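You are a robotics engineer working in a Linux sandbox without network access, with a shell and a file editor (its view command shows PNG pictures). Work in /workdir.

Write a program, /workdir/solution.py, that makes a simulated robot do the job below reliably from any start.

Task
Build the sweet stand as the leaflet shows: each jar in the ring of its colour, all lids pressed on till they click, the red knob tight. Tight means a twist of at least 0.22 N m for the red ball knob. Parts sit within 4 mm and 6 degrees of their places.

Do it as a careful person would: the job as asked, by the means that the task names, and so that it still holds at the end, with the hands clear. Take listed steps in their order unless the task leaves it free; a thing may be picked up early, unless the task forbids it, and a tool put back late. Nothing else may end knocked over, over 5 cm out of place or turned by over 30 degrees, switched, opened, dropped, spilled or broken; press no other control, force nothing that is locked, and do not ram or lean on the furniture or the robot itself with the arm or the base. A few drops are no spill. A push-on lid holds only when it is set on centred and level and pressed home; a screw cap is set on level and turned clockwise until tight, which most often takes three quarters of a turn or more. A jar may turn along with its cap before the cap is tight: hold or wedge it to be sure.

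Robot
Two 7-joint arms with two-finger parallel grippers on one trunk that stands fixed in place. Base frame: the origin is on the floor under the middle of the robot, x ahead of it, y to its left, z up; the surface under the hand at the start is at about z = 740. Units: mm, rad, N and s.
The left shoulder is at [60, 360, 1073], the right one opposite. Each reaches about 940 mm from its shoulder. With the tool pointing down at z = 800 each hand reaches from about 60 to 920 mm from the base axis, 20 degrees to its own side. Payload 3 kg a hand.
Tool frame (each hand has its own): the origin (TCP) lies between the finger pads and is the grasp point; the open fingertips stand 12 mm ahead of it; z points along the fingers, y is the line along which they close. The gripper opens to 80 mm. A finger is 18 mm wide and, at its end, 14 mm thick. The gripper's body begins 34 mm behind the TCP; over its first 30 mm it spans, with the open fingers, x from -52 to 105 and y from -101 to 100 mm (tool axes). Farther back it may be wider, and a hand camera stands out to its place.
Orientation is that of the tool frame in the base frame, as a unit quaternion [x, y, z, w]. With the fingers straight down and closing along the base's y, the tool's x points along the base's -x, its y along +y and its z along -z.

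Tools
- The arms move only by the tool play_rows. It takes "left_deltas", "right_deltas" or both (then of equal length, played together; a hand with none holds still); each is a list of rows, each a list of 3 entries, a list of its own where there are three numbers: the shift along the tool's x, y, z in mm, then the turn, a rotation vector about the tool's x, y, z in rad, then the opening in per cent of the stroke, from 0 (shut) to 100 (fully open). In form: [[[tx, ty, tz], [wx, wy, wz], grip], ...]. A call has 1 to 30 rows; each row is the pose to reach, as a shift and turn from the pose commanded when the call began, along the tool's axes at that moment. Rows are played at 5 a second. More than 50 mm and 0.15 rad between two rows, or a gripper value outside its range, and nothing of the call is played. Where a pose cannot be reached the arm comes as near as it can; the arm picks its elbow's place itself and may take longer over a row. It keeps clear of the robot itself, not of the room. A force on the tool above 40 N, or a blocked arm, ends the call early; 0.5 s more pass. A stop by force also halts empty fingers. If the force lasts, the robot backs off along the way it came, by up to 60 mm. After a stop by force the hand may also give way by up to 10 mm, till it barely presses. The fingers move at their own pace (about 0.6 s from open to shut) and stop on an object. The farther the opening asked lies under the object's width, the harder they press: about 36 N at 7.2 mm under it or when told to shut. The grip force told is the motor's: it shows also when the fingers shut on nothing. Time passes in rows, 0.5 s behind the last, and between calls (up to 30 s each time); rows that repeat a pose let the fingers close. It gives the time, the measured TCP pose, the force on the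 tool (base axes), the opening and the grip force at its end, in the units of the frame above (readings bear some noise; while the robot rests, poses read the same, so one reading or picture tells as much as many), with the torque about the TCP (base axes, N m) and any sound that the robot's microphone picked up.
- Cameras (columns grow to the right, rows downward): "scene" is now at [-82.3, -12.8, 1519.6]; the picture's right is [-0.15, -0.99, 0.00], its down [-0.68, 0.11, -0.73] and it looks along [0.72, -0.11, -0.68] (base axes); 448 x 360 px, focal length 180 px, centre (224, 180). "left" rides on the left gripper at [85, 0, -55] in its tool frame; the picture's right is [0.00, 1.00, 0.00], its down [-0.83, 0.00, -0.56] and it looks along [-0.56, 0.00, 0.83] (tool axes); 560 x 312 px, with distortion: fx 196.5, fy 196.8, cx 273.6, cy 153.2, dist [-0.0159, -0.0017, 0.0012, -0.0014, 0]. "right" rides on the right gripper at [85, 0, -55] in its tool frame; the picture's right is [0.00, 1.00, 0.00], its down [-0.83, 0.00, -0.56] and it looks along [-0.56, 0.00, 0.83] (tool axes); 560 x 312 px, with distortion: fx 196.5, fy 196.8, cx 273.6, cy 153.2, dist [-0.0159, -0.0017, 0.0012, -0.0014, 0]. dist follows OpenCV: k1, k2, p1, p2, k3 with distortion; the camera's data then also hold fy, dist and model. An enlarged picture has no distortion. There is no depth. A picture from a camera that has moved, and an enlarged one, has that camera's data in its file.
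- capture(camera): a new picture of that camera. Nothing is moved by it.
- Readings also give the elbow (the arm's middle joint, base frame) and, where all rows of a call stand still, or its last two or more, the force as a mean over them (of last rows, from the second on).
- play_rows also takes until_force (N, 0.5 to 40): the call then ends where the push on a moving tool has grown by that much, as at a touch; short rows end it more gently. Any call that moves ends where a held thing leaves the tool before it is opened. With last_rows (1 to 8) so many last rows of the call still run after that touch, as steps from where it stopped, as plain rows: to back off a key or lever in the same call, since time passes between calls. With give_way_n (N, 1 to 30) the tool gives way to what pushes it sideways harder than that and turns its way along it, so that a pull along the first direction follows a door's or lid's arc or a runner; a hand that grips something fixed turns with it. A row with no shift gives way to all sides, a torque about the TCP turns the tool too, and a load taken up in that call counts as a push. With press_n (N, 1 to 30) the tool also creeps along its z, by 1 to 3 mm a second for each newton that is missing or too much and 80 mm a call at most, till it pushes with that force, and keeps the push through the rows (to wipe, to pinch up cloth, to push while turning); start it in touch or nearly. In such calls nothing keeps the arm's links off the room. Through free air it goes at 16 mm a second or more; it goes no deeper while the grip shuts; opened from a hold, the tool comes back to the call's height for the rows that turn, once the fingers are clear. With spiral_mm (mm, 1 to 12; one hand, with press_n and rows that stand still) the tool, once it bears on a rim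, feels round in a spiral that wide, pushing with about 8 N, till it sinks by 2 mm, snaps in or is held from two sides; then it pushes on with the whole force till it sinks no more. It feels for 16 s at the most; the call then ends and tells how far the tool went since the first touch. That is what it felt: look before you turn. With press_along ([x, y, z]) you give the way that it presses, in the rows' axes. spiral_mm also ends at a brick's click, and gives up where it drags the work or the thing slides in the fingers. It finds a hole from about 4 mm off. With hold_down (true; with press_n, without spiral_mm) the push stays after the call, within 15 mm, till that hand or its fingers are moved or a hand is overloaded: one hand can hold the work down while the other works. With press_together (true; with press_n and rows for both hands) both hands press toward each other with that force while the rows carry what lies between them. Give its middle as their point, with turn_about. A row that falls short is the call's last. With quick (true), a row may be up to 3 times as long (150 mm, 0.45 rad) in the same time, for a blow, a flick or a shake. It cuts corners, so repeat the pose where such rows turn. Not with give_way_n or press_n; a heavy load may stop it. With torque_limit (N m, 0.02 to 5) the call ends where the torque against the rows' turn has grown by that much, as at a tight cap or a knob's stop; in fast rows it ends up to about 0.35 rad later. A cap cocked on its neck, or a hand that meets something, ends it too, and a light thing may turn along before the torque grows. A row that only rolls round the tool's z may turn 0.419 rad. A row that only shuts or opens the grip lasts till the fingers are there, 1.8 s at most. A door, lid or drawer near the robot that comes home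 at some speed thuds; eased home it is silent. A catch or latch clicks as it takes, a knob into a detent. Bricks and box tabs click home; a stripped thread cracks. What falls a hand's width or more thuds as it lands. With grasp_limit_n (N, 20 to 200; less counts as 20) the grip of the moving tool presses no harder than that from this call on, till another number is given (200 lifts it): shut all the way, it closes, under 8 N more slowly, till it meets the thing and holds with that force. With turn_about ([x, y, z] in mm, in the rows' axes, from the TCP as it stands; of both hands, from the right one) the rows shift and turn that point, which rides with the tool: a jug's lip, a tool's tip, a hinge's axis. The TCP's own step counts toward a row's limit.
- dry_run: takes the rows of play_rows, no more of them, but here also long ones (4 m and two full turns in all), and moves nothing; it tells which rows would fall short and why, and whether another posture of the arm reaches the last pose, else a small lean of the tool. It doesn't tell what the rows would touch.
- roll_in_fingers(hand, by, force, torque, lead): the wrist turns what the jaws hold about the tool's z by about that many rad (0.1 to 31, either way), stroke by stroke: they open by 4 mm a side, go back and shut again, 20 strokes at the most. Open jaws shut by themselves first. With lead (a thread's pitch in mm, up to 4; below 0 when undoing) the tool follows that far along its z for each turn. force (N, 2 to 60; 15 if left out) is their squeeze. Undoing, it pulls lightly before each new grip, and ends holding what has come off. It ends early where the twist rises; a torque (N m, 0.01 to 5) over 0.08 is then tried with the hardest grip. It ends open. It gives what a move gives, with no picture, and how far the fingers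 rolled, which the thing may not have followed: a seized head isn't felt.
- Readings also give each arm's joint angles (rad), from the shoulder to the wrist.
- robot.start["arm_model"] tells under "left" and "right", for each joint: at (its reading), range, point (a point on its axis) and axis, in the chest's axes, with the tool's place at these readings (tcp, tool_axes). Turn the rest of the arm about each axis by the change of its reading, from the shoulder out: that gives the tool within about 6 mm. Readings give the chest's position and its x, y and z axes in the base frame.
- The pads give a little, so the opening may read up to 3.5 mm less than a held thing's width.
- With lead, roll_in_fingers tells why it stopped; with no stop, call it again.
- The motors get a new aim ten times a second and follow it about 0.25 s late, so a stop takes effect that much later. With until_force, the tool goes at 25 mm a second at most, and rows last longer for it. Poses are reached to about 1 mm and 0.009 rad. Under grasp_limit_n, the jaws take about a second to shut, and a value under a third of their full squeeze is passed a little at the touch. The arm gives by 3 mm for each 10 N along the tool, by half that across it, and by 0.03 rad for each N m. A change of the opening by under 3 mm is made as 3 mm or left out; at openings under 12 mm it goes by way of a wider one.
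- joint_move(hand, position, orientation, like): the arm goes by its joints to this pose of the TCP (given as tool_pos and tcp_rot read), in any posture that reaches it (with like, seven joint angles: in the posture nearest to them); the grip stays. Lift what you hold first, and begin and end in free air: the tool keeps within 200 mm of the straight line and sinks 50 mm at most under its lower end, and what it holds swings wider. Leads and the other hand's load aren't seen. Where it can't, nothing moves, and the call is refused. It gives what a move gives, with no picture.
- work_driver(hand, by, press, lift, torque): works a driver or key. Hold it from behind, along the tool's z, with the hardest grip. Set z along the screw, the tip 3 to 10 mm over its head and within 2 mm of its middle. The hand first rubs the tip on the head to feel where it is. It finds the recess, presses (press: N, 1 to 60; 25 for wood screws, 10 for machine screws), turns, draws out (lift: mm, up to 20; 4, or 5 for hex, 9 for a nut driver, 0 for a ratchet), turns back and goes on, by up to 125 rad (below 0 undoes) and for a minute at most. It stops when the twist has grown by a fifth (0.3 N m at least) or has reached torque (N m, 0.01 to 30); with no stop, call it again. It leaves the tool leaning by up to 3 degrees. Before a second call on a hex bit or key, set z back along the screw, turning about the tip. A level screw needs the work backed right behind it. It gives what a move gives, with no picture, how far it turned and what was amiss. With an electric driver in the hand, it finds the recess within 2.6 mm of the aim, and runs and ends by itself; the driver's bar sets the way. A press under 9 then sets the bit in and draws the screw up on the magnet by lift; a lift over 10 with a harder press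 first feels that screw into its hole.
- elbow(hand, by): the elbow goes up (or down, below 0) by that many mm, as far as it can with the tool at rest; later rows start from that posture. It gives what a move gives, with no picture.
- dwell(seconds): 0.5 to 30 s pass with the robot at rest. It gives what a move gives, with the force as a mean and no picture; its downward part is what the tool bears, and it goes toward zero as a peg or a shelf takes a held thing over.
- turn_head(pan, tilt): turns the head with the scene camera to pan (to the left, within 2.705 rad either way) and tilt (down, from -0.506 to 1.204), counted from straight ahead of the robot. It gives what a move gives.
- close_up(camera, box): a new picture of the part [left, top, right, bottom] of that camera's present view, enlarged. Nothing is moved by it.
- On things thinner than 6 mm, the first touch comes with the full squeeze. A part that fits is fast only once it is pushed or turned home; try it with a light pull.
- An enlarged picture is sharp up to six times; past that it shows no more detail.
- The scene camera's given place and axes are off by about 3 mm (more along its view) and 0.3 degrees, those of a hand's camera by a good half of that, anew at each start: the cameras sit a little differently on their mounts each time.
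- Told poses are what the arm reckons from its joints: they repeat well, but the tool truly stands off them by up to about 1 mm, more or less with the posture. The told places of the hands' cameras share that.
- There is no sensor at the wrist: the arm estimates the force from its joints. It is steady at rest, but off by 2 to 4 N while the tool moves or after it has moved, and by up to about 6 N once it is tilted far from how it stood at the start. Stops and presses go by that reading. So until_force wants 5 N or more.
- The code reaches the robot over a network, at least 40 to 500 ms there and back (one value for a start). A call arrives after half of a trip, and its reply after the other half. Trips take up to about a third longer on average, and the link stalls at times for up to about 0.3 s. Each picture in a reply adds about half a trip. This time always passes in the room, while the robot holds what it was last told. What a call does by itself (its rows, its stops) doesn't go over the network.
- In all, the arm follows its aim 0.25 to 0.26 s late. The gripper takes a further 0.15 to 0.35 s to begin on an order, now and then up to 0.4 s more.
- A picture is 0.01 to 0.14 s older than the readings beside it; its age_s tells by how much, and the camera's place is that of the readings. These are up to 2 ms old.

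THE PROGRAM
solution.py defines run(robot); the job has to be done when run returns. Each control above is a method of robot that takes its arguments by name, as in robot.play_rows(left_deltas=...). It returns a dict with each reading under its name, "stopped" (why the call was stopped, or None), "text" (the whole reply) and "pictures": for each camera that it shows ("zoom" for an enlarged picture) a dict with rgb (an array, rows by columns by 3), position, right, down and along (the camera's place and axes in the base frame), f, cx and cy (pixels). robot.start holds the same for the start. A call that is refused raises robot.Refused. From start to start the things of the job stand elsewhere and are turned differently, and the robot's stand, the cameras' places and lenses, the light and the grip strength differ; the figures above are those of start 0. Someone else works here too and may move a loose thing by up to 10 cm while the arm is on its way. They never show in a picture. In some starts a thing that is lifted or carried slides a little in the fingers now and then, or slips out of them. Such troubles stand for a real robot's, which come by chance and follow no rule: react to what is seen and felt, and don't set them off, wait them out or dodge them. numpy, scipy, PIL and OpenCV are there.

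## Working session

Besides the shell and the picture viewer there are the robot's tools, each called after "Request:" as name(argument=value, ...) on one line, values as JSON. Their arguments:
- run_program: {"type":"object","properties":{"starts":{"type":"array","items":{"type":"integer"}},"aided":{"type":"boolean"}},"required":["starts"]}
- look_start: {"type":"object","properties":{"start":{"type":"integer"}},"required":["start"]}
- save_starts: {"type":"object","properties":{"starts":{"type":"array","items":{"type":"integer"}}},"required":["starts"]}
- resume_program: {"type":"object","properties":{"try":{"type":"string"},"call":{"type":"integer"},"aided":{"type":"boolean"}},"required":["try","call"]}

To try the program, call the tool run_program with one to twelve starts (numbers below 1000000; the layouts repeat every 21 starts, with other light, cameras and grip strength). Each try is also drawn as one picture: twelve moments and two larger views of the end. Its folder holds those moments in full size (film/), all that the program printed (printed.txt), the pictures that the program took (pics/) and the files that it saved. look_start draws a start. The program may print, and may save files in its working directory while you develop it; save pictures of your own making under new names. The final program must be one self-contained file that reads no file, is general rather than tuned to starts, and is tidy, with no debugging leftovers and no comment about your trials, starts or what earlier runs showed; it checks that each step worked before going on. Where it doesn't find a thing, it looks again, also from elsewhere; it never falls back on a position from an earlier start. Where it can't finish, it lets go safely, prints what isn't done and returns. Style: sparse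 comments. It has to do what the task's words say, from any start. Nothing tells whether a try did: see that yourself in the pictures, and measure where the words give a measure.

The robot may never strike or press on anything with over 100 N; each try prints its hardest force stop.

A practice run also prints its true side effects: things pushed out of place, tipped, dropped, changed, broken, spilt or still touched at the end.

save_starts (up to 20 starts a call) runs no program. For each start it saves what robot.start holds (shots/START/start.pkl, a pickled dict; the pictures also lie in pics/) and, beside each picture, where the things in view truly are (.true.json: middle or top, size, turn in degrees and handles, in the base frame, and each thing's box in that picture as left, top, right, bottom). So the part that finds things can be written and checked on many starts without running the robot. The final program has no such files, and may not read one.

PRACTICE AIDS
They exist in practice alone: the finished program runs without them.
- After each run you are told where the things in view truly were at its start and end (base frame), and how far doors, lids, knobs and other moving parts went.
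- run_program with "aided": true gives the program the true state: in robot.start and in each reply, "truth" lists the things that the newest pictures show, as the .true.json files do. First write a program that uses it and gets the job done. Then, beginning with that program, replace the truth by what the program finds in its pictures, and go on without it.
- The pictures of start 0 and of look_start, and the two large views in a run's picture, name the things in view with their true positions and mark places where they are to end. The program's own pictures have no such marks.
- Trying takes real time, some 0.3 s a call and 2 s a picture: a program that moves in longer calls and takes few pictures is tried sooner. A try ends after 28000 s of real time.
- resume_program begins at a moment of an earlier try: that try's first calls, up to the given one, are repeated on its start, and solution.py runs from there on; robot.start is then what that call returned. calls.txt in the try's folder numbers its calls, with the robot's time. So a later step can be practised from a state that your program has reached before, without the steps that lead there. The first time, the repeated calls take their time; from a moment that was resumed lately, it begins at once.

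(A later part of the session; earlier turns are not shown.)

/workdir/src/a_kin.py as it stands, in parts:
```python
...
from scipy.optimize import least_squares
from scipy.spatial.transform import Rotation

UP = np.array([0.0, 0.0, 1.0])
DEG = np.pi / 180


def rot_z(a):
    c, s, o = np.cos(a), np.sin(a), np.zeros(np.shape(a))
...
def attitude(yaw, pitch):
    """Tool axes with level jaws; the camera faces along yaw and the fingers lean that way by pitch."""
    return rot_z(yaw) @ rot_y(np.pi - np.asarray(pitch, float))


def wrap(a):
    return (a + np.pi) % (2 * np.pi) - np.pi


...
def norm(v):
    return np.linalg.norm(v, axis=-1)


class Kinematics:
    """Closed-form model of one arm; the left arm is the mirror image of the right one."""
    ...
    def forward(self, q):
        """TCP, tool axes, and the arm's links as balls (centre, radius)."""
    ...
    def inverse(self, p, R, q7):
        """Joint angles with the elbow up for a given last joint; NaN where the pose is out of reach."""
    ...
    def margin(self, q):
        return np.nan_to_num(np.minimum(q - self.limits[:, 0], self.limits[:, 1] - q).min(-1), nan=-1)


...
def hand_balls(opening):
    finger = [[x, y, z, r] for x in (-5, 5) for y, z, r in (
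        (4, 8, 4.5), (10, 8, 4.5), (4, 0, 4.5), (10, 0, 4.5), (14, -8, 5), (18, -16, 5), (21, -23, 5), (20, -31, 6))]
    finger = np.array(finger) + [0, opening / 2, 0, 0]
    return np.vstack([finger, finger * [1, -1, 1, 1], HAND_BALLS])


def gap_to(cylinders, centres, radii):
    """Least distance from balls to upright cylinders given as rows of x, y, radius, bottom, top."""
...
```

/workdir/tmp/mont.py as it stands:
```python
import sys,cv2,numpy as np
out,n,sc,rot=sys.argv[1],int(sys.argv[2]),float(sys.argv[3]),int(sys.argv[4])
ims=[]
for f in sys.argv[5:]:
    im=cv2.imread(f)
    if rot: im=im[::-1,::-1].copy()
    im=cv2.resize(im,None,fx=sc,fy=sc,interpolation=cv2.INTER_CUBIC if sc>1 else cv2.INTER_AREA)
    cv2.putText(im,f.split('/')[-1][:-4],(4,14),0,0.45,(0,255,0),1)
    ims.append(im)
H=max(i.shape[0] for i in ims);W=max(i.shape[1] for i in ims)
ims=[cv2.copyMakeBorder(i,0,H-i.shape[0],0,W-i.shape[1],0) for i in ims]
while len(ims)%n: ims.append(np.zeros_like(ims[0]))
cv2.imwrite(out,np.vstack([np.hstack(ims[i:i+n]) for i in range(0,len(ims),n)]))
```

Request:
run_program(starts=[0], aided=true)

```text
start 0: the program crashed; ended at 39 s after 32 calls; force stops 0; side effects: none; picture: runs/007_start0/film.png
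truly, at the start (base frame, mm): sweet stand base middle [752.0, -142.0, 874.0], turned -90.0 degrees; red sweet jar middle [712.0, 181.0, 781.0], turned 108.0 degrees; yellow sweet jar middle [603.0, 104.0, 781.0], turned 27.0 degrees; green sweet jar middle [713.0, 29.0, 781.0], turned 13.0 degrees; blue sweet jar middle [601.0, 256.0, 781.0], turned 13.0 degrees; orange sweet jar middle [603.0, 28.0, 781.0], turned 89.0 degrees; pink sweet jar middle [713.0, 105.0, 781.0], turned -174.0 degrees; purple sweet jar middle [602.0, 180.0, 781.0], turned -112.0 degrees; white sweet jar middle [711.0, 257.0, 781.0], turned 176.0 degrees; long spacer sleeve middle [821.0, 258.0, 806.0], turned 0.0 degrees; short spacer sleeve middle [801.0, 138.0, 774.0], turned -143.0 degrees; upper tier middle [759.0, -513.0, 764.0], turned -90.0 degrees; jar lid middle [596.0, -193.0, 754.0], turned 94.0 degrees; jar lid middle [597.0, -339.0, 758.0], turned -96.0 degrees; jar lid middle [737.0, -342.0, 758.0], turned 0.0 degrees; jar lid middle [825.0, -385.0, 758.0], turned -86.0 degrees
truly, at the end (base frame, mm): sweet stand base middle [752.0, -142.0, 874.0], turned -90.0 degrees; red sweet jar middle [712.0, 181.0, 781.0], turned 108.0 degrees; yellow sweet jar middle [603.0, 104.0, 781.0], turned 27.0 degrees; green sweet jar middle [713.0, 29.0, 781.0], turned 13.0 degrees; blue sweet jar middle [601.0, 256.0, 781.0], turned 13.0 degrees; orange sweet jar middle [603.0, 28.0, 781.0], turned 89.0 degrees; pink sweet jar middle [713.0, 105.0, 781.0], turned -174.0 degrees; purple sweet jar middle [602.0, 180.0, 781.0], turned -112.0 degrees; white sweet jar middle [711.0, 257.0, 781.0], turned 176.0 degrees; long spacer sleeve middle [821.0, 258.0, 806.0], turned 0.0 degrees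; short spacer sleeve middle [801.0, 138.0, 774.0], turned -143.0 degrees; upper tier middle [759.0, -513.0, 764.0], turned -90.0 degrees; jar lid middle [596.0, -193.0, 754.0], turned 94.0 degrees; jar lid middle [597.0, -339.0, 758.0], turned -96.0 degrees; jar lid middle [737.0, -342.0, 758.0], turned 0.0 degrees; jar lid middle [825.0, -385.0, 758.0], turned -86.0 degrees
4.0 dq 1.99 perr [-0.3 -0.1  0.2] rerr [-0.004 -0.001  0.   ] qerr [-0.006 -0.001  0.007  0.004 -0.01  -0.004  0.006] None fk [-0.212 -0.185 -0.702]
rows [  0.   0. -60.] [  0.5   0.5 -59.8] [-0.004  0.091  0.013  0.01   0.009 -0.103 -0.025] [-1.4, 2.0, -0.2]
rows [ 0.  0. 60.] [-0.1 -0.2 59.3] [ 0.    -0.089 -0.007 -0.014 -0.012  0.105  0.028] [-1.4, 1.6, -0.2]
jm dt 2.0 dq 0.7 perr [ 0.2 -0.2 -0.2] rerr [-0.     0.     0.004] qerr [ 0.015  0.004 -0.034 -0.003  0.028  0.001 -0.013] None fk [-0.269 -1.032 -1.125]
rows [  0.   0. -60.] [ -0.2   0.2 -59.3] [ 0.004  0.022  0.002  0.11   0.002 -0.134 -0.001] [-0.2, 0.2, 1.4]
rows [ 0.  0. 60.] [ 0.   0.  58.8] [-0.004 -0.024  0.    -0.109 -0.004  0.132  0.001] [-0.5, 1.8, 0.1]
rows [1. 0. 0.] [1.3 0.  0.8] [ 0.     0.009  0.    -0.015  0.     0.007  0.   ] [-0.6, 1.6, 0.9]
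rows [1. 0. 0.] [ 0.7 -0.2 -0.4] [ 0.     0.008  0.    -0.014  0.     0.007  0.   ] [-0.2, 1.8, 0.8]
rows [-1.  0.  0.] [-1.1  0.   0.1] [ 0.    -0.008  0.     0.015  0.    -0.007  0.   ] [-0.2, 2.0, 0.7]
rows [0.5 0.  0. ] [-0.1  0.   0.1] [0. 0. 0. 0. 0. 0. 0.] [-0.3, 1.9, 0.8]
rows [0.  0.5 0. ] [ 0.4  1.2 -0.2] [ 0.002  0.     0.    -0.001  0.     0.     0.002] [-0.1, 1.7, 0.4]
rows [0.  0.5 0. ] [ 0.  -0.1 -0.1] [0. 0. 0. 0. 0. 0. 0.] [-0.4, 1.7, 0.5]
rows [ 0. -1.  0.] [-0.2 -1.1  0.2] [-0.002  0.     0.     0.001  0.     0.    -0.002] [-0.4, 2.2, 0.6]
rows [0.  0.  0.5] [ 0.  -0.1  1.4] [ 0.     0.     0.    -0.003  0.     0.004  0.   ] [-0.6, 1.9, 0.4]
rows [ 0.  0. -1.] [ 0.   0.1 -1.4] [ 0.     0.     0.     0.003  0.    -0.004  0.   ] [-0.9, 2.1, 0.5]
rows [0. 0. 0.] [0.  0.  0.1] [0. 0. 0. 0. 0. 0. 0.] [-0.7, 2.0, 0.5]
jm dt 3.5 dq 2.07 perr [-0.3  0.3 -0.1] rerr [ 0.001 -0.003 -0.   ] qerr [ 0.055 -0.011 -0.059  0.003  0.026 -0.003 -0.018] None fk [ 0.107 -0.117 -0.433]
Traceback (most recent call last):
  File "solution.py", line 191, in run
    jm([550,-100,950],0.8,0.96,-0.2)
    ~~^^^^^^^^^^^^^^^^^^^^^^^^^^^^^^
  File "solution.py", line 174, in jm
    cur=np.array(R.o['right_joint angles']); ok=K.margin(q)>0; q=q[ok]; q=q[np.abs(q-cur).sum(1).argmin()]
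                                                                            ~~~~~~~~~~~~~~~~~~~~~~~~~~~^^
ValueError: attempt to get argmin of an empty sequence
```

```bash
cd /workdir; grep -E '^(jm|rows)' runs/007_start0/printed.txt | head -18
```

```text
jm dt 1.7 dq 0.58 perr [ 0.2 -0.3  0. ] rerr [ 0.002 -0.004  0.   ] qerr [ 0.031 -0.002 -0.032  0.001  0.009 -0.006 -0.007] None fk [ 0.573  0.45  -0.077]
jm dt 2.0 dq 0.8 perr [-0.1 -0.1 -0.1] rerr [-0.002 -0.002  0.002] qerr [ 0.028 -0.034 -0.034  0.005  0.041 -0.019 -0.028] None fk [ 0.347  0.205 -0.209]
jm dt 2.3 dq 0.95 perr [-0.3  0.1  0.6] rerr [ 0.004 -0.002  0.002] qerr [ 0.07  -0.035 -0.075 -0.003  0.058  0.013 -0.042] None fk [ 0.185 -0.378 -0.246]
rows [  0.   0. -60.] [  0.1  -0.2 -61.2] [-0.136 -0.133  0.161  0.012  0.173 -0.099 -0.114] [-0.6, -0.3, 0.7]
rows [ 0.  0. 60.] [ 0.3  0.1 60.8] [ 0.15   0.124 -0.175 -0.012 -0.159  0.101  0.105] [-0.3, 0.4, 0.5]
rows [1. 0. 0.] [ 1.   0.  -0.1] [-0.005 -0.005  0.005 -0.005  0.003  0.004 -0.003] [-0.4, 0.6, 0.9]
rows [1. 0. 0.] [ 1.1 -0.1 -0.1] [-0.004 -0.004  0.002 -0.004  0.004  0.001 -0.002] [-0.3, 0.4, 1.2]
rows [-1.  0.  0.] [-1.3 -0.4  0. ] [-0.014  0.014  0.014  0.005 -0.018 -0.007  0.012] [-0.3, 1.4, 1.7]
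rows [0.5 0.  0. ] [ 0.1  0.4 -0.1] [ 0.002  0.     0.    -0.001  0.     0.     0.   ] [-0.4, 1.4, 1.4]
rows [0.  0.5 0. ] [ 0.  -0.1  0. ] [0.    0.    0.    0.001 0.    0.    0.   ] [-0.4, 1.4, 1.5]
rows [0.  0.5 0. ] [0.3 1.3 0.1] [0.002 0.    0.    0.    0.    0.    0.002] [-0.4, 0.7, 1.5]
rows [ 0. -1.  0.] [-0.3 -0.9  0. ] [-0.002  0.     0.     0.     0.     0.    -0.002] [-0.3, 1.3, 1.5]
rows [0.  0.  0.5] [0. 0. 0.] [0. 0. 0. 0. 0. 0. 0.] [-0.3, 1.3, 1.4]
rows [ 0.  0. -1.] [0.1 0.  0. ] [0. 0. 0. 0. 0. 0. 0.] [-0.3, 1.3, 1.5]
rows [0. 0. 0.] [0. 0. 0.] [0. 0. 0. 0. 0. 0. 0.] [-0.3, 1.3, 1.5]
jm dt 4.0 dq 1.99 perr [-0.3 -0.1  0.2] rerr [-0.004 -0.001  0.   ] qerr [-0.006 -0.001  0.007  0.004 -0.01  -0.004  0.006] None fk [-0.212 -0.185 -0.702]
rows [  0.   0. -60.] [  0.5   0.5 -59.8] [-0.004  0.091  0.013  0.01   0.009 -0.103 -0.025] [-1.4, 2.0, -0.2]
rows [ 0.  0. 60.] [-0.1 -0.2 59.3] [ 0.    -0.089 -0.007 -0.014 -0.012  0.105  0.028] [-1.4, 1.6, -0.2]
```

```bash
cd /workdir; cat > src/b_move.py <<'E'


class Trouble(Exception):
    """A step did not work as planned."""


class Space:
    """What the arms keep clear of: upright cylinders, the table, the wall on the left and the leaflet."""

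    def __init__(self, cylinders, leaflet_x):
        self.cylinders, self.leaflet_x = cylinders, leaflet_x

    def gap(self, centres, radii):
        x, y, z = np.moveaxis(centres, -1, 0)
        leaflet = np.maximum(np.maximum(0.92 * (self.leaflet_x - x) + 0.39 * (z - TABLE), y + 235), z - 1010)
        room = (np.minimum(leaflet, WALL_Y - y) - radii).min(-1)
        return np.minimum(room, gap_to(self.cylinders, centres, radii))

    def tool_gap(self, p, R, balls):
        """Gap of tool-borne balls to all things, and their height over the trays' rims."""
        centres = p[..., None, :] + balls[:, :3] @ np.swapaxes(R, -1, -2)
        return self.gap(centres, balls[:, 3]), (centres[..., 2] - balls[:, 3]).min(-1) - (TABLE + 12)


def shortfall(value, wanted):
    return np.maximum(0, 1 - value / wanted) ** 2


class Arm:
    LAST_JOINT = np.arange(-3.5, 1.95, 0.04)

    def __init__(self, robot, side):
        self.robot, self.side = robot, side
        self.kin = Kinematics(side, robot.start)
        self.grip = 100.0
        self.load = np.zeros((0, 4))
        self.load_up = None
        self.rng = np.random.default_rng(0)
        self.read(robot.start)

    def read(self, reply):
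        self.p = np.array(reply[self.side + '_tool_pos'], float)
        self.R = Rotation.from_quat(reply[self.side + '_tcp_rot']).as_matrix()
        self.q = np.array(reply[self.side + '_joint angles'], float)
        self.force = np.array(reply[self.side + '_wrist_force'], float)
        self.opening = reply[self.side + '_opening']
        return reply

    def cylinders(self):
        _, _, centres, radii = self.kin.forward(self.q)
        hand = np.array([[0, y, -70, 60] for y in (-60, 0, 60)] + [[0, 0, 0, 55], [80, 0, -65, 35], [0, 0, -200, 60]])
        centres, radii = np.vstack([centres, self.p + hand[:, :3] @ self.R.T]), np.r_[radii, hand[:, 3]]
        return [(x, y, r + 20, z - r - 20, z + r + 20) for (x, y, z), r in zip(centres, radii)]

    def play(self, rows, **options):
        rows = [[np.asarray(t, float).tolist(), np.asarray(w, float).tolist(), self.grip] for t, w in rows]
        return self.read(self.robot.play_rows(**{self.side + '_deltas': rows}, **options))

    def jaws(self, opening):
        self.grip = float(np.clip(opening / 0.8, 0, 100))
        return self.play([(np.zeros(3), np.zeros(3))] * 2)

    def slide(self, shift, step=15.0, **options):
        """Straight move by a shift in base axes."""
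        n = int(np.clip(np.ceil(norm(shift) / step), 1, 30))
        return self.play([(self.R.T @ shift * k / n, np.zeros(3)) for k in range(1, n + 1)], **options)

    def jump(self, p, R, like=None):
        like = self.q if like is None else like
        try:
            reply = self.robot.joint_move(hand=self.side, position=np.asarray(p).tolist(), like=like.tolist(),
                                          orientation=Rotation.from_matrix(R).as_quat().tolist())
        except self.robot.Refused as refusal:
            raise Trouble(f'{self.side} arm: {refusal}')
        self.read(reply)
        if reply['stopped']:
            raise Trouble(f'{self.side} arm stopped: {reply["stopped"]}')

    def postures(self, p, R):
        q = self.kin.inverse(p, R, self.LAST_JOINT).reshape(-1, 7)
        q = q[self.kin.margin(q) > 0.06]
        return q[(q[:, 3] > 0.68) & (np.abs(q[:, 0]) < 1.9) & (q[:, 1] > -0.9) & (np.abs(q[:, 2]) < 2.0)]

    def nearest(self, p, R, like):
        q = self.postures(p, R)
        return q[norm(q - like).argmin()] if len(q) else None

    def strain(self, q, space):
        """Cost of postures: near things, near the joints' ends, stretched or with the elbow swung far out."""
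        _, _, centres, radii = self.kin.forward(q)
        gap = np.minimum(space.gap(centres, radii), (centres[..., 2] - radii).min(-1) - TABLE - 20)
        cost = (3 * shortfall(gap, 45) + shortfall(self.kin.margin(q), 0.35) + shortfall(q[..., 3] - 0.6, 0.35)
                + 0.03 * (q[..., 4] ** 2 + q[..., 2] ** 2) + 0.004 * q[..., 6] ** 2)
        return np.where((gap > 8) & (centres[..., 0, 2] > 1080), cost, np.inf)

    def approaches(self, point, pitch, yaws, balls, rise, space, offset=np.zeros(3)):
        """For each yaw, the cost and top posture of coming straight down till the tool's point offset is at point."""
        R = attitude(yaws, pitch + 0 * yaws)
        low = point - R @ offset
        heights = np.linspace(0, rise, int(rise / 22) + 2)
        gap, floor = space.tool_gap(low + heights[:, None, None] * UP, R, balls)
        gap, floor = gap.min(0), floor.min(0)
        costs, tops = np.full(len(yaws), np.inf), [None] * len(yaws)
        for i in np.flatnonzero((gap > 3.5) & (floor > 0)):
            q = self.postures(low[i], R[i])
            high = self.postures(low[i] + rise * UP, R[i])
            if len(q) and len(high):
                apart = norm(q[:, None] - high)
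                cost = np.maximum(self.strain(q, space), self.strain(high, space)[apart.argmin(1)])
                cost += 0.3 * np.maximum(0, apart.min(1) - rise / 150) ** 2
                costs[i], tops[i] = cost.min() + 3 * shortfall(gap[i], 25), high[apart[cost.argmin()].argmin()]
        return costs, tops

    def gaps(self, q, space):
        p, R, centres, radii = self.kin.forward(q)
        gap, floor = space.tool_gap(p, R, np.vstack([hand_balls(self.opening), self.load]))
        links = np.minimum(space.gap(centres, radii), (centres[..., 2] - radii).min(-1) - TABLE - 12)
        gap = np.minimum(np.minimum(gap, floor + 5), links - 8)
        if self.load_up is not None:
            gap = np.where((R @ self.load_up)[..., 2] > np.cos(12 * DEG), gap, -50)
        return gap, p

    def route(self, goal, space):
        """Postures to pass on the way to goal, from a lazily checked roadmap."""
        ends = np.array([self.q, goal])
        end_gap, end_p = self.gaps(ends, space)
        end_R = self.kin.forward(ends)[1]
        yaw = np.arctan2(-end_R[:, 0, 1], end_R[:, 1, 1])
        pitch = np.arctan2(-end_R[:, 2, 0], -end_R[:, 2, 2])

        def clear(a, b):
            n = int(max(np.abs(b - a)[:4].max() / 0.025, np.abs(b - a).max() / 0.07)) + 3
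            gap, p = self.gaps(np.linspace(a, b, n), space)
            wanted = (end_gap - 2.5 + 0.12 * norm(p[:, None] - end_p)).min(1)
            return (gap >= np.minimum(wanted, 20)).all()

        nodes, checked = list(ends), {}
        for spread in (0, 40, 70, 110, 150, 200):
            for k in range(24 if spread else 0):
                t = (0, 1)[k % 2] if k < 8 else self.rng.random()
                like = ends[0] + t * (ends[1] - ends[0])
                p = end_p[0] + t * (end_p[1] - end_p[0]) + self.rng.normal(0, spread * (0.3 if k < 8 else 1), 3)
                p[2] = max(p[2], end_p[:, 2].min()) + self.rng.random() * 1.5 * spread
                turn = wrap(yaw[1] - yaw[0] - (ends[0, 6] - ends[1, 6]) * self.kin.mirror[1])
                turn += (ends[0, 6] - ends[1, 6]) * self.kin.mirror[1]
                heading = yaw[0] + t * turn + self.rng.normal(0, spread / 250)
                q = self.nearest(p, attitude(heading, pitch[0] + t * (pitch[1] - pitch[0])), like)
                if q is not None and self.gaps(q, space)[0] > min(22, end_gap.min() + 5):
                    nodes.append(q)
            weight = norm((np.array(nodes)[:, None] - nodes) * [1.5, 1.5, 1, 1.5, 0.7, 0.7, 0.4]) + 0.3
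            for (i, j), ok in checked.items():
                weight[i, j] = weight[j, i] = weight[i, j] if ok else 0
            for _ in range(150):
                before = dijkstra(weight, indices=1, return_predecessors=True)[1]
                if before[0] < 0:
                    break
                path = [0]
                while path[-1] != 1:
                    path.append(before[path[-1]])
                for i, j in zip(path, path[1:]):
                    key = (min(i, j), max(i, j))
                    if key not in checked:
                        checked[key] = clear(nodes[i], nodes[j])
                    if not checked[key]:
                        weight[i, j] = weight[j, i] = 0
                        break
                else:
                    return [nodes[i] for i in path]
        raise Trouble(f'no free way for the {self.side} arm')

    def travel(self, goal, space):
        path = self.route(goal, space)
        for a, b in zip(path, path[1:]):
            length = norm(np.diff(self.kin.forward(np.array([a, b]))[0], axis=0))[0]
            n = int(max(length / 300, np.abs(b - a)[:6].max() / 1.2)) + 1
            for q in np.linspace(a, b, n + 1)[1:]:
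                self.jump(*self.kin.forward(q)[:2], q)
E
python3 - <<'E'
s=open('/workdir/src/a_kin.py').read()
s=s.replace("from scipy.spatial","from scipy.sparse.csgraph import dijkstra\nfrom scipy.spatial").replace("DEG = np.pi / 180\n","DEG = np.pi / 180\nTABLE = 740.0\nWALL_Y = 505.0\n")
open('/workdir/src/a_kin.py','w').write(s)
E
cat > exp1.py <<'E'

import time
YAWS=np.arange(-180,180,10)*DEG
SH=dict(jar=[(27,0,57),(21,57,75)],lid=[(25.5,0,13),(8,13,28)],long=[(10,0,125)],short=[(10,0,60)],tier=[(86,0,13),(12,0,40)],knob=[(16,0,36)],base=[(112,0,44),(5,0,269)])
GR=dict(jar=(70,40,54),lid=(21.5,16,34),long=(116,20,40),short=(52,20,40),tier=(32,24,42),knob=(21,32,50),base=(248,10,36))
class P:
    def __init__(s,kind,pos): s.kind=kind; s.pos=np.array(pos,float)
def balls_of(kind):
    out=[]
    for r,z0,z1 in SH[kind]:
        if r<=16: out+=[[0,0,z,r] for z in np.linspace(z0+4,z1-4,int((z1-z0)/8)+1)]
        else: out+=[[(r-6)*np.cos(a),(r-6)*np.sin(a),z,6.5] for a in np.linspace(0,6.283,int(r*.6),endpoint=False) for z in np.linspace(z0+6,z1-6,int((z1-z0)/16)+1)]
    return np.array(out,float)
class Job:
    def __init__(s,robot):
        s.r=robot; s.L=Arm(robot,'left'); s.R=Arm(robot,'right'); s.parts={}
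        T=robot.capture(camera='scene')['truth']; n=0
        for t in T:
            nm=t['name']; pos=[*t['centre'][:2],t['foot_top_z'][0]]
            if 'sweet jar' in nm: s.parts[nm.split()[0]]=P('jar',pos)
            elif nm=='jar lid': s.parts[f'lid{n}']=P('lid',pos); n+=1
            else:
                k={'sweet':'base','long':'long','short':'short','upper':'tier'}[nm.split()[0]]; s.parts[k]=P(k,pos); s.parts[k].yaw=(t['yaw']+90)*DEG
        s.parts['knob']=P('knob',[823,30,744])
    def truth(s,*names):
        for t in s.r.capture(camera='scene')['truth']:
            if any(n in t['name'] for n in names): print('   TRUTH',t['name'],t['centre'],t['foot_top_z'],t['yaw'],t['tilt'])
    def space(s,arm,*skip):
        cyl=[(p.pos[0],p.pos[1],r,p.pos[2]+a,p.pos[2]+b) for p in s.parts.values() if p not in skip for r,a,b in SH[p.kind]]
        return Space(cyl+(s.L if arm is s.R else s.R).cylinders(),890)
    def park(s,arm):
        sg=1 if arm is s.L else -1
        p=np.array([430,sg*(300 if sg>0 else 480),1050.]); q=arm.postures(p,attitude(0.,0.)); sp=s.space(arm)
        arm.travel(q[arm.strain(q,sp).argmin()],sp)
    def plan(s,arm,part,dest,pitches,rise=(95,95),dyaw=None,skip=()):
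        h,w,op=GR[part.kind]; best=None; t=time.process_time()
        for th in pitches:
            a,qa=arm.approaches(part.pos+h*UP,th*DEG,YAWS,hand_balls(op),rise[0],s.space(arm,part),6*UP)
            b,qb=arm.approaches(dest+h*UP,th*DEG,YAWS+(dyaw or 0),hand_balls(w+10),rise[1],s.space(arm,part,*skip),6*UP)
            i,j=(a.argmin(),b.argmin()) if dyaw is None else [(a+b).argmin()]*2
            c=a[i]+b[j]+(th/100)**2
            print('  pitch',th,a[i].round(2),b[j].round(2),YAWS[i]/DEG,YAWS[j]/DEG)
            if best is None or c<best[0]: best=(c,th*DEG,YAWS[i],qa[i],YAWS[j]+(dyaw or 0),qb[j])
        print('  plan time',time.process_time()-t)
        return best
    def pick(s,arm,part,pl,rise):
        h,w,op=GR[part.kind]; _,th,y,q,_,_=pl
        arm.jaws(op); arm.travel(q,s.space(arm)); R=attitude(y,th)
        tgt=part.pos+h*UP-6*R[:,2]
        arm.jump(tgt+rise*UP,R); arm.slide(tgt-arm.p,until_force=12)
        o=arm.jaws(0); print('gripped',arm.opening,arm.p-tgt,arm.force)
        s.foot=arm.R.T@(part.pos-arm.p); s.foot[1]=0
        b=balls_of(part.kind); arm.load=np.c_[b[:,:3]@arm.R+s.foot,b[:,3]]; arm.load_up=arm.R.T@UP
        o=arm.slide(rise*UP); print('lifted',arm.opening,arm.force,o['stopped'])
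        s.r.capture(camera=arm.side)
    def hover(s,arm,part,pl,dest,rise):
        _,th,_,_,y,q=pl; arm.travel(q,s.space(arm,part)); R=attitude(y,th)
        tgt=dest-R@s.foot; arm.jump(tgt+rise*UP,R); return tgt
    def release(s,arm,part,dest,rise):
        arm.jaws(GR[part.kind][1]+12); arm.load=np.zeros((0,4)); arm.load_up=None; part.pos=np.array(dest,float); arm.slide(rise*UP)
    def move(s,arm,part,dest,pitches,rise=(95,95),skip=()):
        dest=np.array(dest,float)
        pl=s.plan(arm,part,dest,pitches,rise,skip=skip); s.pick(arm,part,pl,rise[0]); tgt=s.hover(arm,part,pl,dest,rise[1])
        o=arm.slide(tgt+12*UP-arm.p,until_force=10); print(' near',arm.p-tgt,arm.force,o['stopped'])
        s.r.capture(camera=arm.side)
        o=arm.slide(tgt-4*UP-arm.p,1.0,until_force=6); print(' down',arm.p-tgt,arm.force,o['stopped'])
        return tgt
def run(robot):
    np.set_printoptions(precision=1,suppress=True,linewidth=170)
    J=Job(robot); R=J.R; L=J.L; B=J.parts['base']; pt=J.parts
    J.park(L)
    ring=lambda a,r,z:np.array([B.pos[0]+r*np.cos(a*DEG+B.yaw),B.pos[1]+r*np.sin(a*DEG+B.yaw),z])
    for c,a in (('green',-36),('orange',108)):
        J.move(R,pt[c],ring(a,76,776),(0,10,20)); J.release(R,pt[c],ring(a,76,776),60); J.truth(c)
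    for l,c in (('lid0','orange'),('lid1','green')):
        d=pt[c].pos+66*UP
        tgt=J.move(R,pt[l],d,(0,10,20),(50,45),skip=[pt[c]])
        for f in (10,20,30):
            o=R.play([(np.zeros(3),np.zeros(3))]*8,press_n=f,press_along=(R.R.T@-UP).tolist()); print(' press',f,R.p-tgt,R.force,R.opening,o['stopped'],[l for l in o['text'].split('\n') if not l.startswith(('left','right','chest','head','time'))])
        J.release(R,pt[l],d,50); J.truth(c,'lid'); robot.close_up(camera='right',box=[180,100,380,212])
E
cat src/a_kin.py src/b_move.py exp1.py > solution.py
```

```text
(no output)
```

Request:
run_program(starts=[0], aided=true)

```text
start 0: the program ran to its end; ended at 149 s after 83 calls; force stops 0; side effects: none; picture: runs/008_start0/film.png
truly, at the start (base frame, mm): sweet stand base middle [752.0, -142.0, 874.0], turned -90.0 degrees; red sweet jar middle [712.0, 181.0, 781.0], turned 108.0 degrees; yellow sweet jar middle [603.0, 104.0, 781.0], turned 27.0 degrees; green sweet jar middle [713.0, 29.0, 781.0], turned 13.0 degrees; blue sweet jar middle [601.0, 256.0, 781.0], turned 13.0 degrees; orange sweet jar middle [603.0, 28.0, 781.0], turned 89.0 degrees; pink sweet jar middle [713.0, 105.0, 781.0], turned -174.0 degrees; purple sweet jar middle [602.0, 180.0, 781.0], turned -112.0 degrees; white sweet jar middle [711.0, 257.0, 781.0], turned 176.0 degrees; long spacer sleeve middle [821.0, 258.0, 806.0], turned 0.0 degrees; short spacer sleeve middle [801.0, 138.0, 774.0], turned -143.0 degrees; upper tier middle [759.0, -513.0, 764.0], turned -90.0 degrees; jar lid middle [596.0, -193.0, 754.0], turned 94.0 degrees; jar lid middle [597.0, -339.0, 758.0], turned -96.0 degrees; jar lid middle [737.0, -342.0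, 758.0], turned 0.0 degrees; jar lid middle [825.0, -385.0, 758.0], turned -86.0 degrees
truly, at the end (base frame, mm): sweet stand base middle [752.0, -142.0, 874.0], turned -90.0 degrees; red sweet jar middle [712.0, 181.0, 781.0], turned 108.0 degrees; yellow sweet jar middle [603.0, 104.0, 781.0], turned 27.0 degrees; green sweet jar middle [812.0, -186.0, 813.0], turned 43.0 degrees; blue sweet jar middle [601.0, 256.0, 781.0], turned 13.0 degrees; orange sweet jar middle [728.0, -69.0, 813.0], turned 8.0 degrees; pink sweet jar middle [713.0, 105.0, 781.0], turned -174.0 degrees; purple sweet jar middle [602.0, 180.0, 781.0], turned -112.0 degrees; white sweet jar middle [711.0, 257.0, 781.0], turned 176.0 degrees; long spacer sleeve middle [821.0, 258.0, 806.0], turned 0.0 degrees; short spacer sleeve middle [801.0, 138.0, 774.0], turned -143.0 degrees; upper tier middle [759.0, -513.0, 764.0], turned -90.0 degrees; jar lid middle [728.0, -69.0, 856.0], turned 143.0 degrees; jar lid middle [812.0, -186.0, 856.0], turned -7.0 degrees; jar lid middle [737.0, -342.0, 758.0], turned 0.0 degrees; jar lid middle [825.0, -385.0, 758.0], turned -86.0 degrees
0.4 -0. ] [-0.5  1.2 -0.1] stopped in row 16 (right hand): the force on the tool changed by as much as was asked; the commanded pose now lies on the row's line, as far along as the tool got
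   TRUTH green sweet jar [814.0, -186.0, 814.0] [776.0, 851.0] 43.0 0
  pitch 0 0.0 0.0 50.0 -29.999999999999996
  pitch 10 0.0 0.0 50.0 -20.0
  pitch 20 0.0 0.0 50.0 -10.0
  plan time 2.0887668569999995
gripped 41.0 [ 0.3 -0.3  0.6] [3.  1.1 2.6]
lifted 41.0 [-0.3  1.  -2.1] None
 near [ 0.1  0.2 12.4] [0.6 2.3 1. ] None
 down [ 0.5  0.1 -0.2] [0.6 1.  4.3] None
   TRUTH orange sweet jar [728.0, -71.0, 814.0] [776.0, 851.0] 9.0 0
  pitch 0 0.0 0.0 20.0 70.0
  pitch 10 0.0 0.0 20.0 -20.0
  pitch 20 0.0 0.0 20.0 -10.0
  plan time 1.7095607499999996
gripped 14.4 [-0.3  0.1  0.2] [-0.4  0.8  1.7]
lifted 14.4 [-0.8  1.8 -0.6] None
 near [ 0.5 -0.5 12.7] [-1.7  1.5  1.3] None
 down [0.  0.  1.6] [0.2 0.5 1.4] stopped in row 17 (right hand): the force on the tool changed by as much as was asked; the commanded pose now lies on the row's line, as far along as the tool got
 press 10 [0.4 0.2 1.3] [-0.4  0.7  9.1] 14.4 None []
 press 20 [1.1 0.6 0.3] [-5.1 -1.1 20.8] 14.4 None ['heard: snap']
 press 30 [ 1.   0.5 -2.5] [-7.2 -2.1 30. ] 14.7 None []
   TRUTH orange sweet jar [728.0, -69.0, 813.0] [776.0, 851.0] 8.0 0
   TRUTH jar lid [728.0, -69.0, 856.0] [842.0, 870.0] 143.0 0
   TRUTH jar lid [597.0, -339.0, 758.0] [744.0, 772.0] -96.0 0
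   TRUTH jar lid [737.0, -342.0, 758.0] [744.0, 772.0] 0.0 0
   TRUTH jar lid [825.0, -385.0, 758.0] [744.0, 772.0] -86.0 0
  pitch 0 0.0 0.13 0.0 0.0
  pitch 10 0.0 0.03 0.0 90.0
  pitch 20 0.0 0.01 0.0 80.0
  plan time 1.418945187000002
gripped 14.7 [ 0.6 -0.3  0.1] [-1.4  1.5  0.4]
lifted 14.7 [-1.   2.1 -1.4] None
 near [ 0.  -0.4 12. ] [-0.1  0.9  1.5] None
 down [ 0.  -0.1  1.6] [0.3 1.4 0.3] stopped in row 17 (right hand): the force on the tool changed by as much as was asked; the commanded pose now lies on the row's line, as far along as the tool got
 press 10 [0.4 0.1 1.4] [-0.2  0.9  9.4] 14.7 None []
 press 20 [1.5 0.1 1.1] [-2.  -0.1 20.1] 14.7 None []
 press 30 [ 1.6  0.4 -0.8] [-6.1 -0.9 30. ] 14.7 None ['heard: snap']
   TRUTH green sweet jar [812.0, -186.0, 813.0] [776.0, 851.0] 43.0 0
   TRUTH jar lid [728.0, -69.0, 856.0] [842.0, 870.0] 143.0 0
   TRUTH jar lid [812.0, -186.0, 856.0] [842.0, 870.0] -7.0 0
   TRUTH jar lid [737.0, -342.0, 758.0] [744.0, 772.0] 0.0 0
   TRUTH jar lid [825.0, -385.0, 758.0] [744.0, 772.0] -86.0 0
```

```bash
cd /workdir; P=runs/008_start0/pics; Z=($(ls $P/*.png | grep -v -e 000_ -e scene)); python3 tmp/mont.py tmp/m.png 3 1 1 ${Z[@]}; head -14 runs/008_start0/printed.txt | cut -c1-150; cat runs/008_start0/calls.txt | head -40 | tr '\n' ';'
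```

```text
  pitch 0 0.0 0.56 50.0 0.0
  pitch 10 0.0 0.1 50.0 90.0
  pitch 20 0.0 0.02 50.0 80.0
  plan time 1.449829847
gripped 41.0 [ 0.2 -0.5  2.1] [0.7 0.5 3.3]
lifted 41.0 [-0.4  1.4 -2.9] None
 near [-0.5  0.7 11.9] [-0.4  1.7 -0.9] None
 down [ 0.5 -0.4 -0. ] [-0.5  1.2 -0.1] stopped in row 16 (right hand): the force on the tool changed by as much as was asked; the commanded pose now 
   TRUTH green sweet jar [814.0, -186.0, 814.0] [776.0, 851.0] 43.0 0
  pitch 0 0.0 0.0 50.0 -29.999999999999996
  pitch 10 0.0 0.0 50.0 -20.0
  pitch 20 0.0 0.0 50.0 -10.0
  plan time 2.0887668569999995
gripped 41.0 [ 0.3 -0.3  0.6] [3.  1.1 2.6]
1 0.1 s capture;2 1.5 s joint_move;3 4.3 s play_rows;4 5.8 s joint_move;5 7.7 s joint_move;6 8.9 s joint_move;7 10.5 s joint_move;8 14.8 s play_rows;9 16.5 s play_rows;10 18.5 s play_rows;11 18.6 s capture;12 21.8 s joint_move;13 23.4 s joint_move;14 24.5 s joint_move;15 25.3 s joint_move;16 29.2 s play_rows;17 29.2 s capture;18 33.2 s play_rows;19 34.4 s play_rows;20 35.7 s play_rows;21 35.8 s capture;22 39.4 s play_rows;23 45.6 s joint_move;24 47.8 s joint_move;25 49.6 s joint_move;26 50.4 s joint_move;27 54.8 s play_rows;28 56.7 s play_rows;29 58.6 s play_rows;30 58.7 s capture;31 61.1 s joint_move;32 61.9 s joint_move;33 65.7 s play_rows;34 65.8 s capture;35 69.8 s play_rows;36 71.6 s play_rows;37 73.0 s play_rows;38 73.0 s capture;39 76.1 s play_rows;40 77.7 s joint_move;
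```

View /workdir/tmp/m.png

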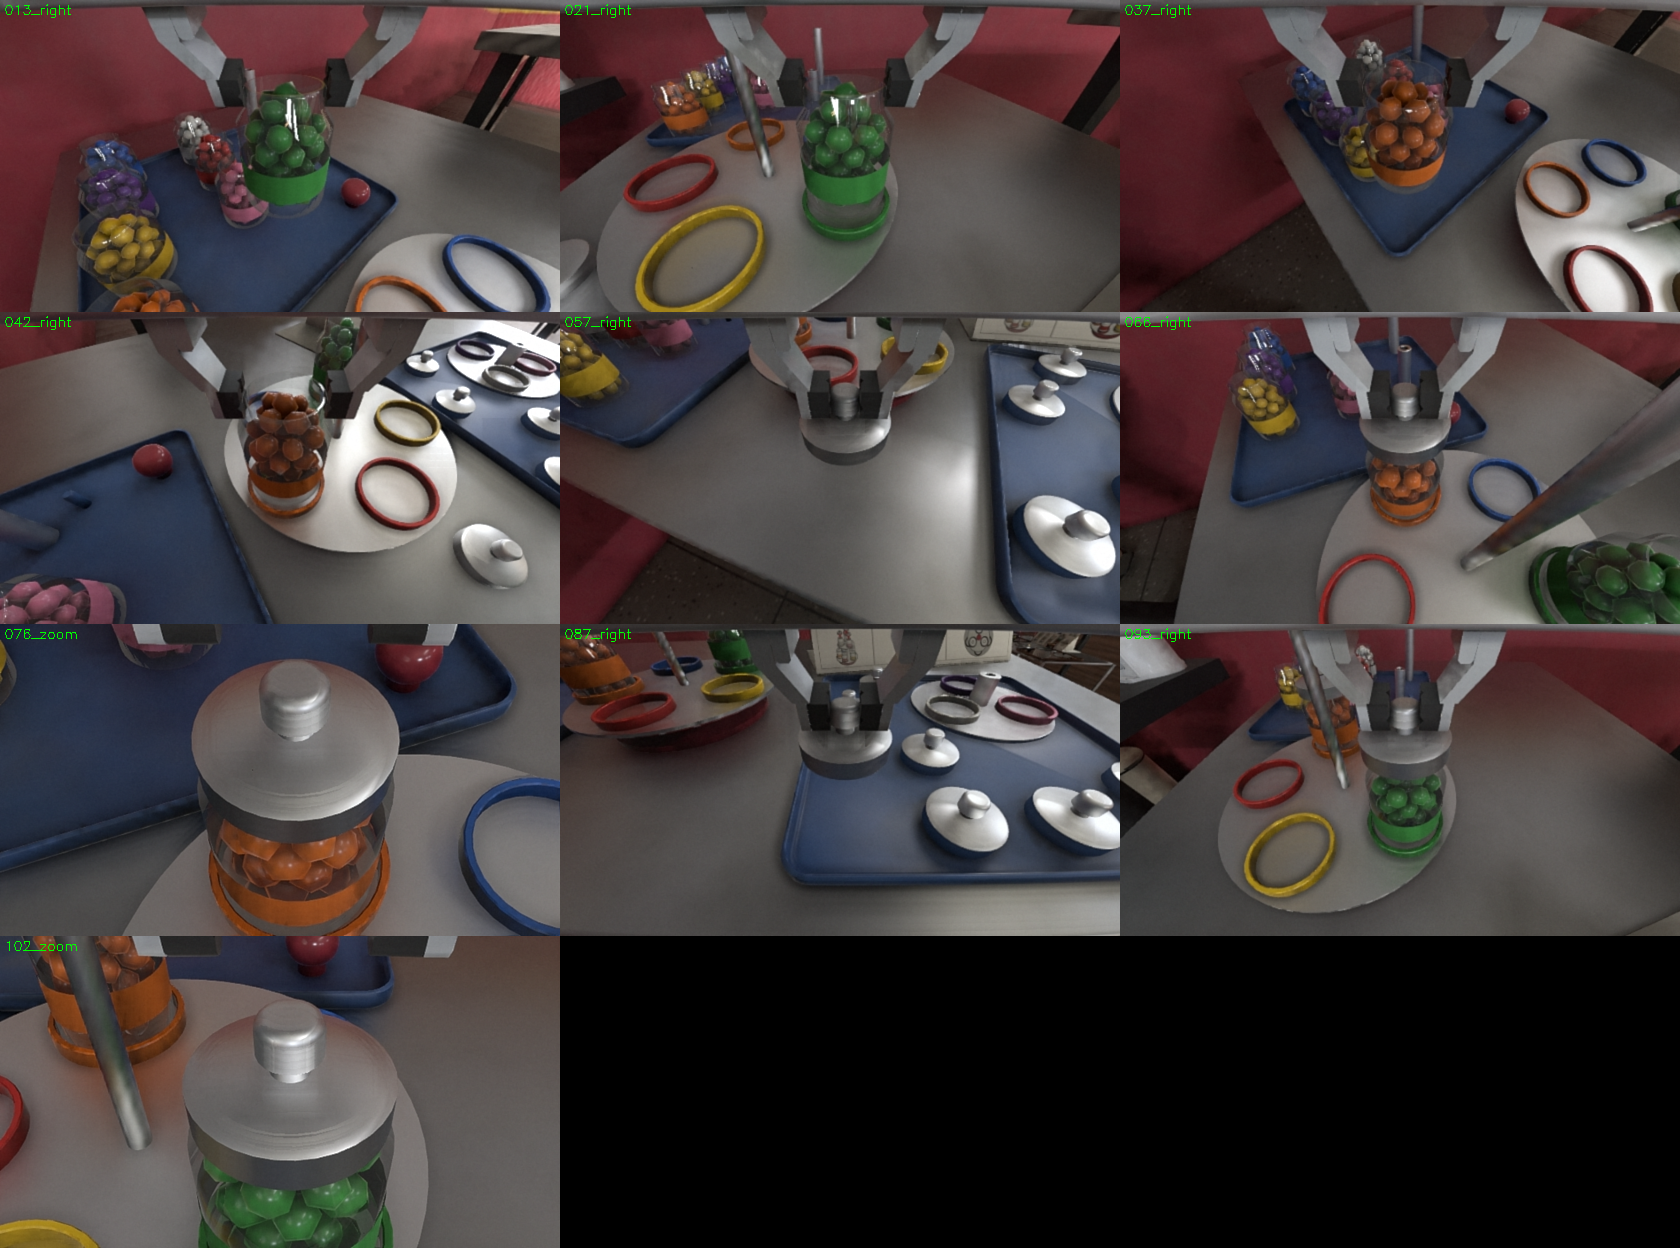

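```bash
cd /workdir; tail -4 runs/008_start0/calls.txt; python3 - <<'E'
s=open('/workdir/exp1.py').read()
s=s[:s.index("def run(robot):")]
s+='''
def extra(o): return [l for l in o['text'].split('\\n') if not l.startswith(('left_','right_','chest','head','time'))]
def run(robot):
    np.set_printoptions(precision=1,suppress=True,linewidth=170)
    print(robot.start.keys())
    J=Job(robot); R=J.R; L=J.L; B=J.parts['base']; pt=J.parts
    ring=lambda a,r,z:np.array([B.pos[0]+r*np.cos(a*DEG+B.yaw),B.pos[1]+r*np.sin(a*DEG+B.yaw),z])
    J.park(R)
    stage=[603,28,744]
    J.move(R,pt['yellow'],ring(-108,76,776),(0,10,20)); J.release(R,pt['yellow'],ring(-108,76,776),60); J.park(R)
    J.move(L,pt['long'],stage,(0,10,20,30),(110,110)); J.release(L,pt['long'],stage,40); J.truth('long'); J.park(L)
    d=ring(0,0,776); p=pt['long']
    pl=J.plan(R,p,d,(55,60),(100,250)); J.pick(R,p,pl,100); tgt=J.hover(R,p,pl,d,250)
    robot.capture(camera='right'); J.truth('long')
    for h in (215,150,80,12):
        o=R.slide(tgt+h*UP-R.p,4,until_force=12); print(' slide',R.p-tgt,R.force,o['stopped'])
    o=R.slide(tgt-4*UP-R.p,1.0,until_force=6); print(' down',R.p-tgt,R.force,o['stopped'])
    robot.capture(camera='right')
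    R.jaws(36); R.load=np.zeros((0,4)); R.load_up=None; p.pos=d; R.slide(-60*R.R[:,2]); J.truth('long','base')
    p=pt['tier']; d=ring(0,0,901)
    pl=J.plan(R,p,d,(-40,-45,-50),(60,125),dyaw=B.yaw-p.yaw); J.pick(R,p,pl,60); tgt=J.hover(R,p,pl,d,125)
    robot.capture(camera='right'); J.truth('tier')
    for h in (90,12):
        o=R.slide(tgt+h*UP-R.p,4,until_force=12); print(' slide',R.p-tgt,R.force,o['stopped'])
    o=R.slide(tgt-4*UP-R.p,1.0,until_force=6); print(' down',R.p-tgt,R.force,o['stopped'])
    robot.capture(camera='right')
    R.jaws(40); R.load=np.zeros((0,4)); R.load_up=None; p.pos=d; R.slide(-60*R.R[:,2]); J.truth('tier','base'); J.park(R)
    J.move(L,pt['short'],stage,(0,10,20,30),(95,95)); J.release(L,pt['short'],stage,40); J.truth('short'); J.park(L)
    d=ring(0,0,941); p=pt['short']
    pl=J.plan(R,p,d,(0,10,20),(100,85)); J.pick(R,p,pl,100); tgt=J.hover(R,p,pl,d,85)
    robot.capture(camera='right')
    o=R.slide(tgt+12*UP-R.p,4,until_force=12); print(' slide',R.p-tgt,R.force,o['stopped'])
    o=R.slide(tgt-4*UP-R.p,1.0,until_force=6); print(' down',R.p-tgt,R.force,o['stopped'])
    J.release(R,p,d,40); J.truth('short','tier');robot.capture(camera='right'); J.park(R)
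    J.move(L,pt['knob'],stage,(0,10,20,30),(95,95)); J.release(L,pt['knob'],stage,40); robot.close_up(camera='left',box=[180,100,380,212]); J.park(L)
    d=ring(0,0,1001); p=pt['knob']
    pl=J.plan(R,p,d,(0,),(100,25)); J.pick(R,p,pl,100); tgt=J.hover(R,p,pl,d,25)
    robot.close_up(camera='right',box=[180,130,380,242])
    o=R.slide(tgt-2*UP-R.p,1.0,until_force=6); print(' down',R.p-tgt,R.force,o['stopped'],extra(o))
'''
open('/workdir/exp2.py','w').write(s)
E
cat src/a_kin.py src/b_move.py exp2.py > solution.py
```

```text
80 147.8 s play_rows
81 149.2 s play_rows
82 149.2 s capture
83 149.3 s close_up
```

Request:
resume_program(try="008_start0", call=81, aided=true)

```text
start 0: the program ran to its end; ended at 450 s after 163 calls; force stops 0; side effects: ss knob is still touched; picture: runs/009_start0/film.png
truly, at the start (base frame, mm): sweet stand base middle [752.0, -142.0, 874.0], turned -90.0 degrees; red sweet jar middle [712.0, 181.0, 781.0], turned 108.0 degrees; yellow sweet jar middle [603.0, 104.0, 781.0], turned 27.0 degrees; green sweet jar middle [713.0, 29.0, 781.0], turned 13.0 degrees; blue sweet jar middle [601.0, 256.0, 781.0], turned 13.0 degrees; orange sweet jar middle [603.0, 28.0, 781.0], turned 89.0 degrees; pink sweet jar middle [713.0, 105.0, 781.0], turned -174.0 degrees; purple sweet jar middle [602.0, 180.0, 781.0], turned -112.0 degrees; white sweet jar middle [711.0, 257.0, 781.0], turned 176.0 degrees; long spacer sleeve middle [821.0, 258.0, 806.0], turned 0.0 degrees; short spacer sleeve middle [801.0, 138.0, 774.0], turned -143.0 degrees; upper tier middle [759.0, -513.0, 764.0], turned -90.0 degrees; jar lid middle [596.0, -193.0, 754.0], turned 94.0 degrees; jar lid middle [597.0, -339.0, 758.0],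 turned -96.0 degrees; jar lid middle [737.0, -342.0, 758.0], turned 0.0 degrees; jar lid middle [825.0, -385.0, 758.0], turned -86.0 degrees
truly, at the end (base frame, mm): sweet stand base middle [752.0, -142.0, 874.0], turned -90.0 degrees; red sweet jar middle [712.0, 181.0, 781.0], turned 108.0 degrees; yellow sweet jar middle [729.0, -214.0, 814.0], turned -13.0 degrees; green sweet jar middle [812.0, -186.0, 813.0], turned 43.0 degrees; blue sweet jar middle [601.0, 256.0, 781.0], turned 13.0 degrees; orange sweet jar middle [728.0, -69.0, 813.0], turned 8.0 degrees; pink sweet jar middle [713.0, 105.0, 781.0], turned -174.0 degrees; purple sweet jar middle [602.0, 180.0, 781.0], turned -112.0 degrees; white sweet jar middle [711.0, 257.0, 781.0], turned 176.0 degrees; long spacer sleeve middle [821.0, 258.0, 806.0], turned 1.0 degrees; short spacer sleeve middle [752.0, -142.0, 940.0], turned -174.0 degrees; upper tier middle [752.0, -142.0, 889.0], turned -90.0 degrees; jar lid middle [728.0, -69.0, 856.0], turned 143.0 degrees; jar lid middle [812.0, -186.0, 856.0], turned -7.0 degrees; jar lid middle [737.0, -342.0, 758.0], turned 0.0 degrees; jar lid middle [825.0, -385.0, 758.0], turned -86.0 degrees
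0.  -4.2] [-0.9  2.7 -2. ] None
   TRUTH sweet stand base [752.0, -142.0, 874.0] [740.0, 1009.0] -90.0 0
   TRUTH upper tier [752.0, -142.0, 889.0] [865.0, 914.0] -90.0 2
  pitch 0 0.0 0.0 -20.0 -29.999999999999996
  pitch 10 0.22 0.0 -140.0 -29.999999999999996
  pitch 20 0.69 0.0 70.0 -29.999999999999996
  pitch 30 1.08 0.0 -70.0 -29.999999999999996
  plan time 4.709814638000001
gripped 19.2 [ 0.4 -0.6  0.4] [ 1.5  0.  -0.3]
lifted 19.2 [2.4 0.3 0.5] None
 near [-0.  -0.3 12.6] [1.6 0.5 0.3] None
 down [ 0.1 -0.  -0.3] [ 1.7 -0.2  0.8] stopped in row 17 (left hand): the force on the tool changed by as much as was asked; the commanded pose now lies on the row's line, as far along as the tool got
   TRUTH short spacer sleeve [604.0, 28.0, 774.0] [744.0, 804.0] -153.0 0
  pitch 0 0.0 1.06 29.999999999999996 10.0
  pitch 10 0.0 1.1 40.0 20.0
  pitch 20 0.0 1.13 40.0 20.0
  plan time 2.659388756000002
gripped 19.2 [ 0.1  0.5 -0.3] [-0.9  1.4  2.4]
lifted 19.2 [-0.5  1.8 -1.7] None
 slide [-1.1  0.1 12.1] [ 0.7  1.1 -1. ] None
 down [-0.1  0.2 -1.8] [-0.5  0.7  0. ] stopped in row 17 (right hand): the force on the tool changed by as much as was asked; the commanded pose now lies on the row's line, as far along as the tool got
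   TRUTH short spacer sleeve [752.0, -142.0, 940.0] [909.0, 970.0] -174.0 1
   TRUTH upper tier [752.0, -142.0, 889.0] [865.0, 914.0] -90.0 2
  pitch 0 inf 0.0 -180.0 -20.0
  pitch 10 inf 0.0 -180.0 -29.999999999999996
  pitch 20 0.32 0.0 -59.99999999999999 -29.999999999999996
  pitch 30 0.01 0.0 -70.0 -40.0
  plan time 1.9810359930000025
gripped 31.4 [ 0.7 -0.6  0.7] [ 0.2 -1.2  2.6]
lifted 31.4 [-0.7  0.4 -0.2] None
 near [ 0.2 -1.2 12.2] [-1.  -0.7  0.5] None
 down [ 0.5  0.2 -0.2] [-1.4  1.7  1.7] stopped in row 17 (left hand): the force on the tool changed by as much as was asked; the commanded pose now lies on the row's line, as far along as the tool got
  pitch 0 0.0 0.19 29.999999999999996 10.0
  plan time 0.8355238719999996
gripped 32.3 [-0.4  0.3  0. ] [0.3 1.1 1.3]
lifted 32.3 [-0.6  2.2 -1. ] None
 down [-0.  -0.3  6.6] [-0.4  0.2  2.1] stopped in row 23 (right hand): the force on the tool changed by as much as was asked; the commanded pose now lies on the row's line, as far along as the tool got ["right joints allow a turn about the tool's z of: [2.094, -4.014]", "stopped in row 23 (right hand): the force on the tool changed by as much as was asked; the commanded pose now lies on the row's line, as far along as the tool got"]
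```

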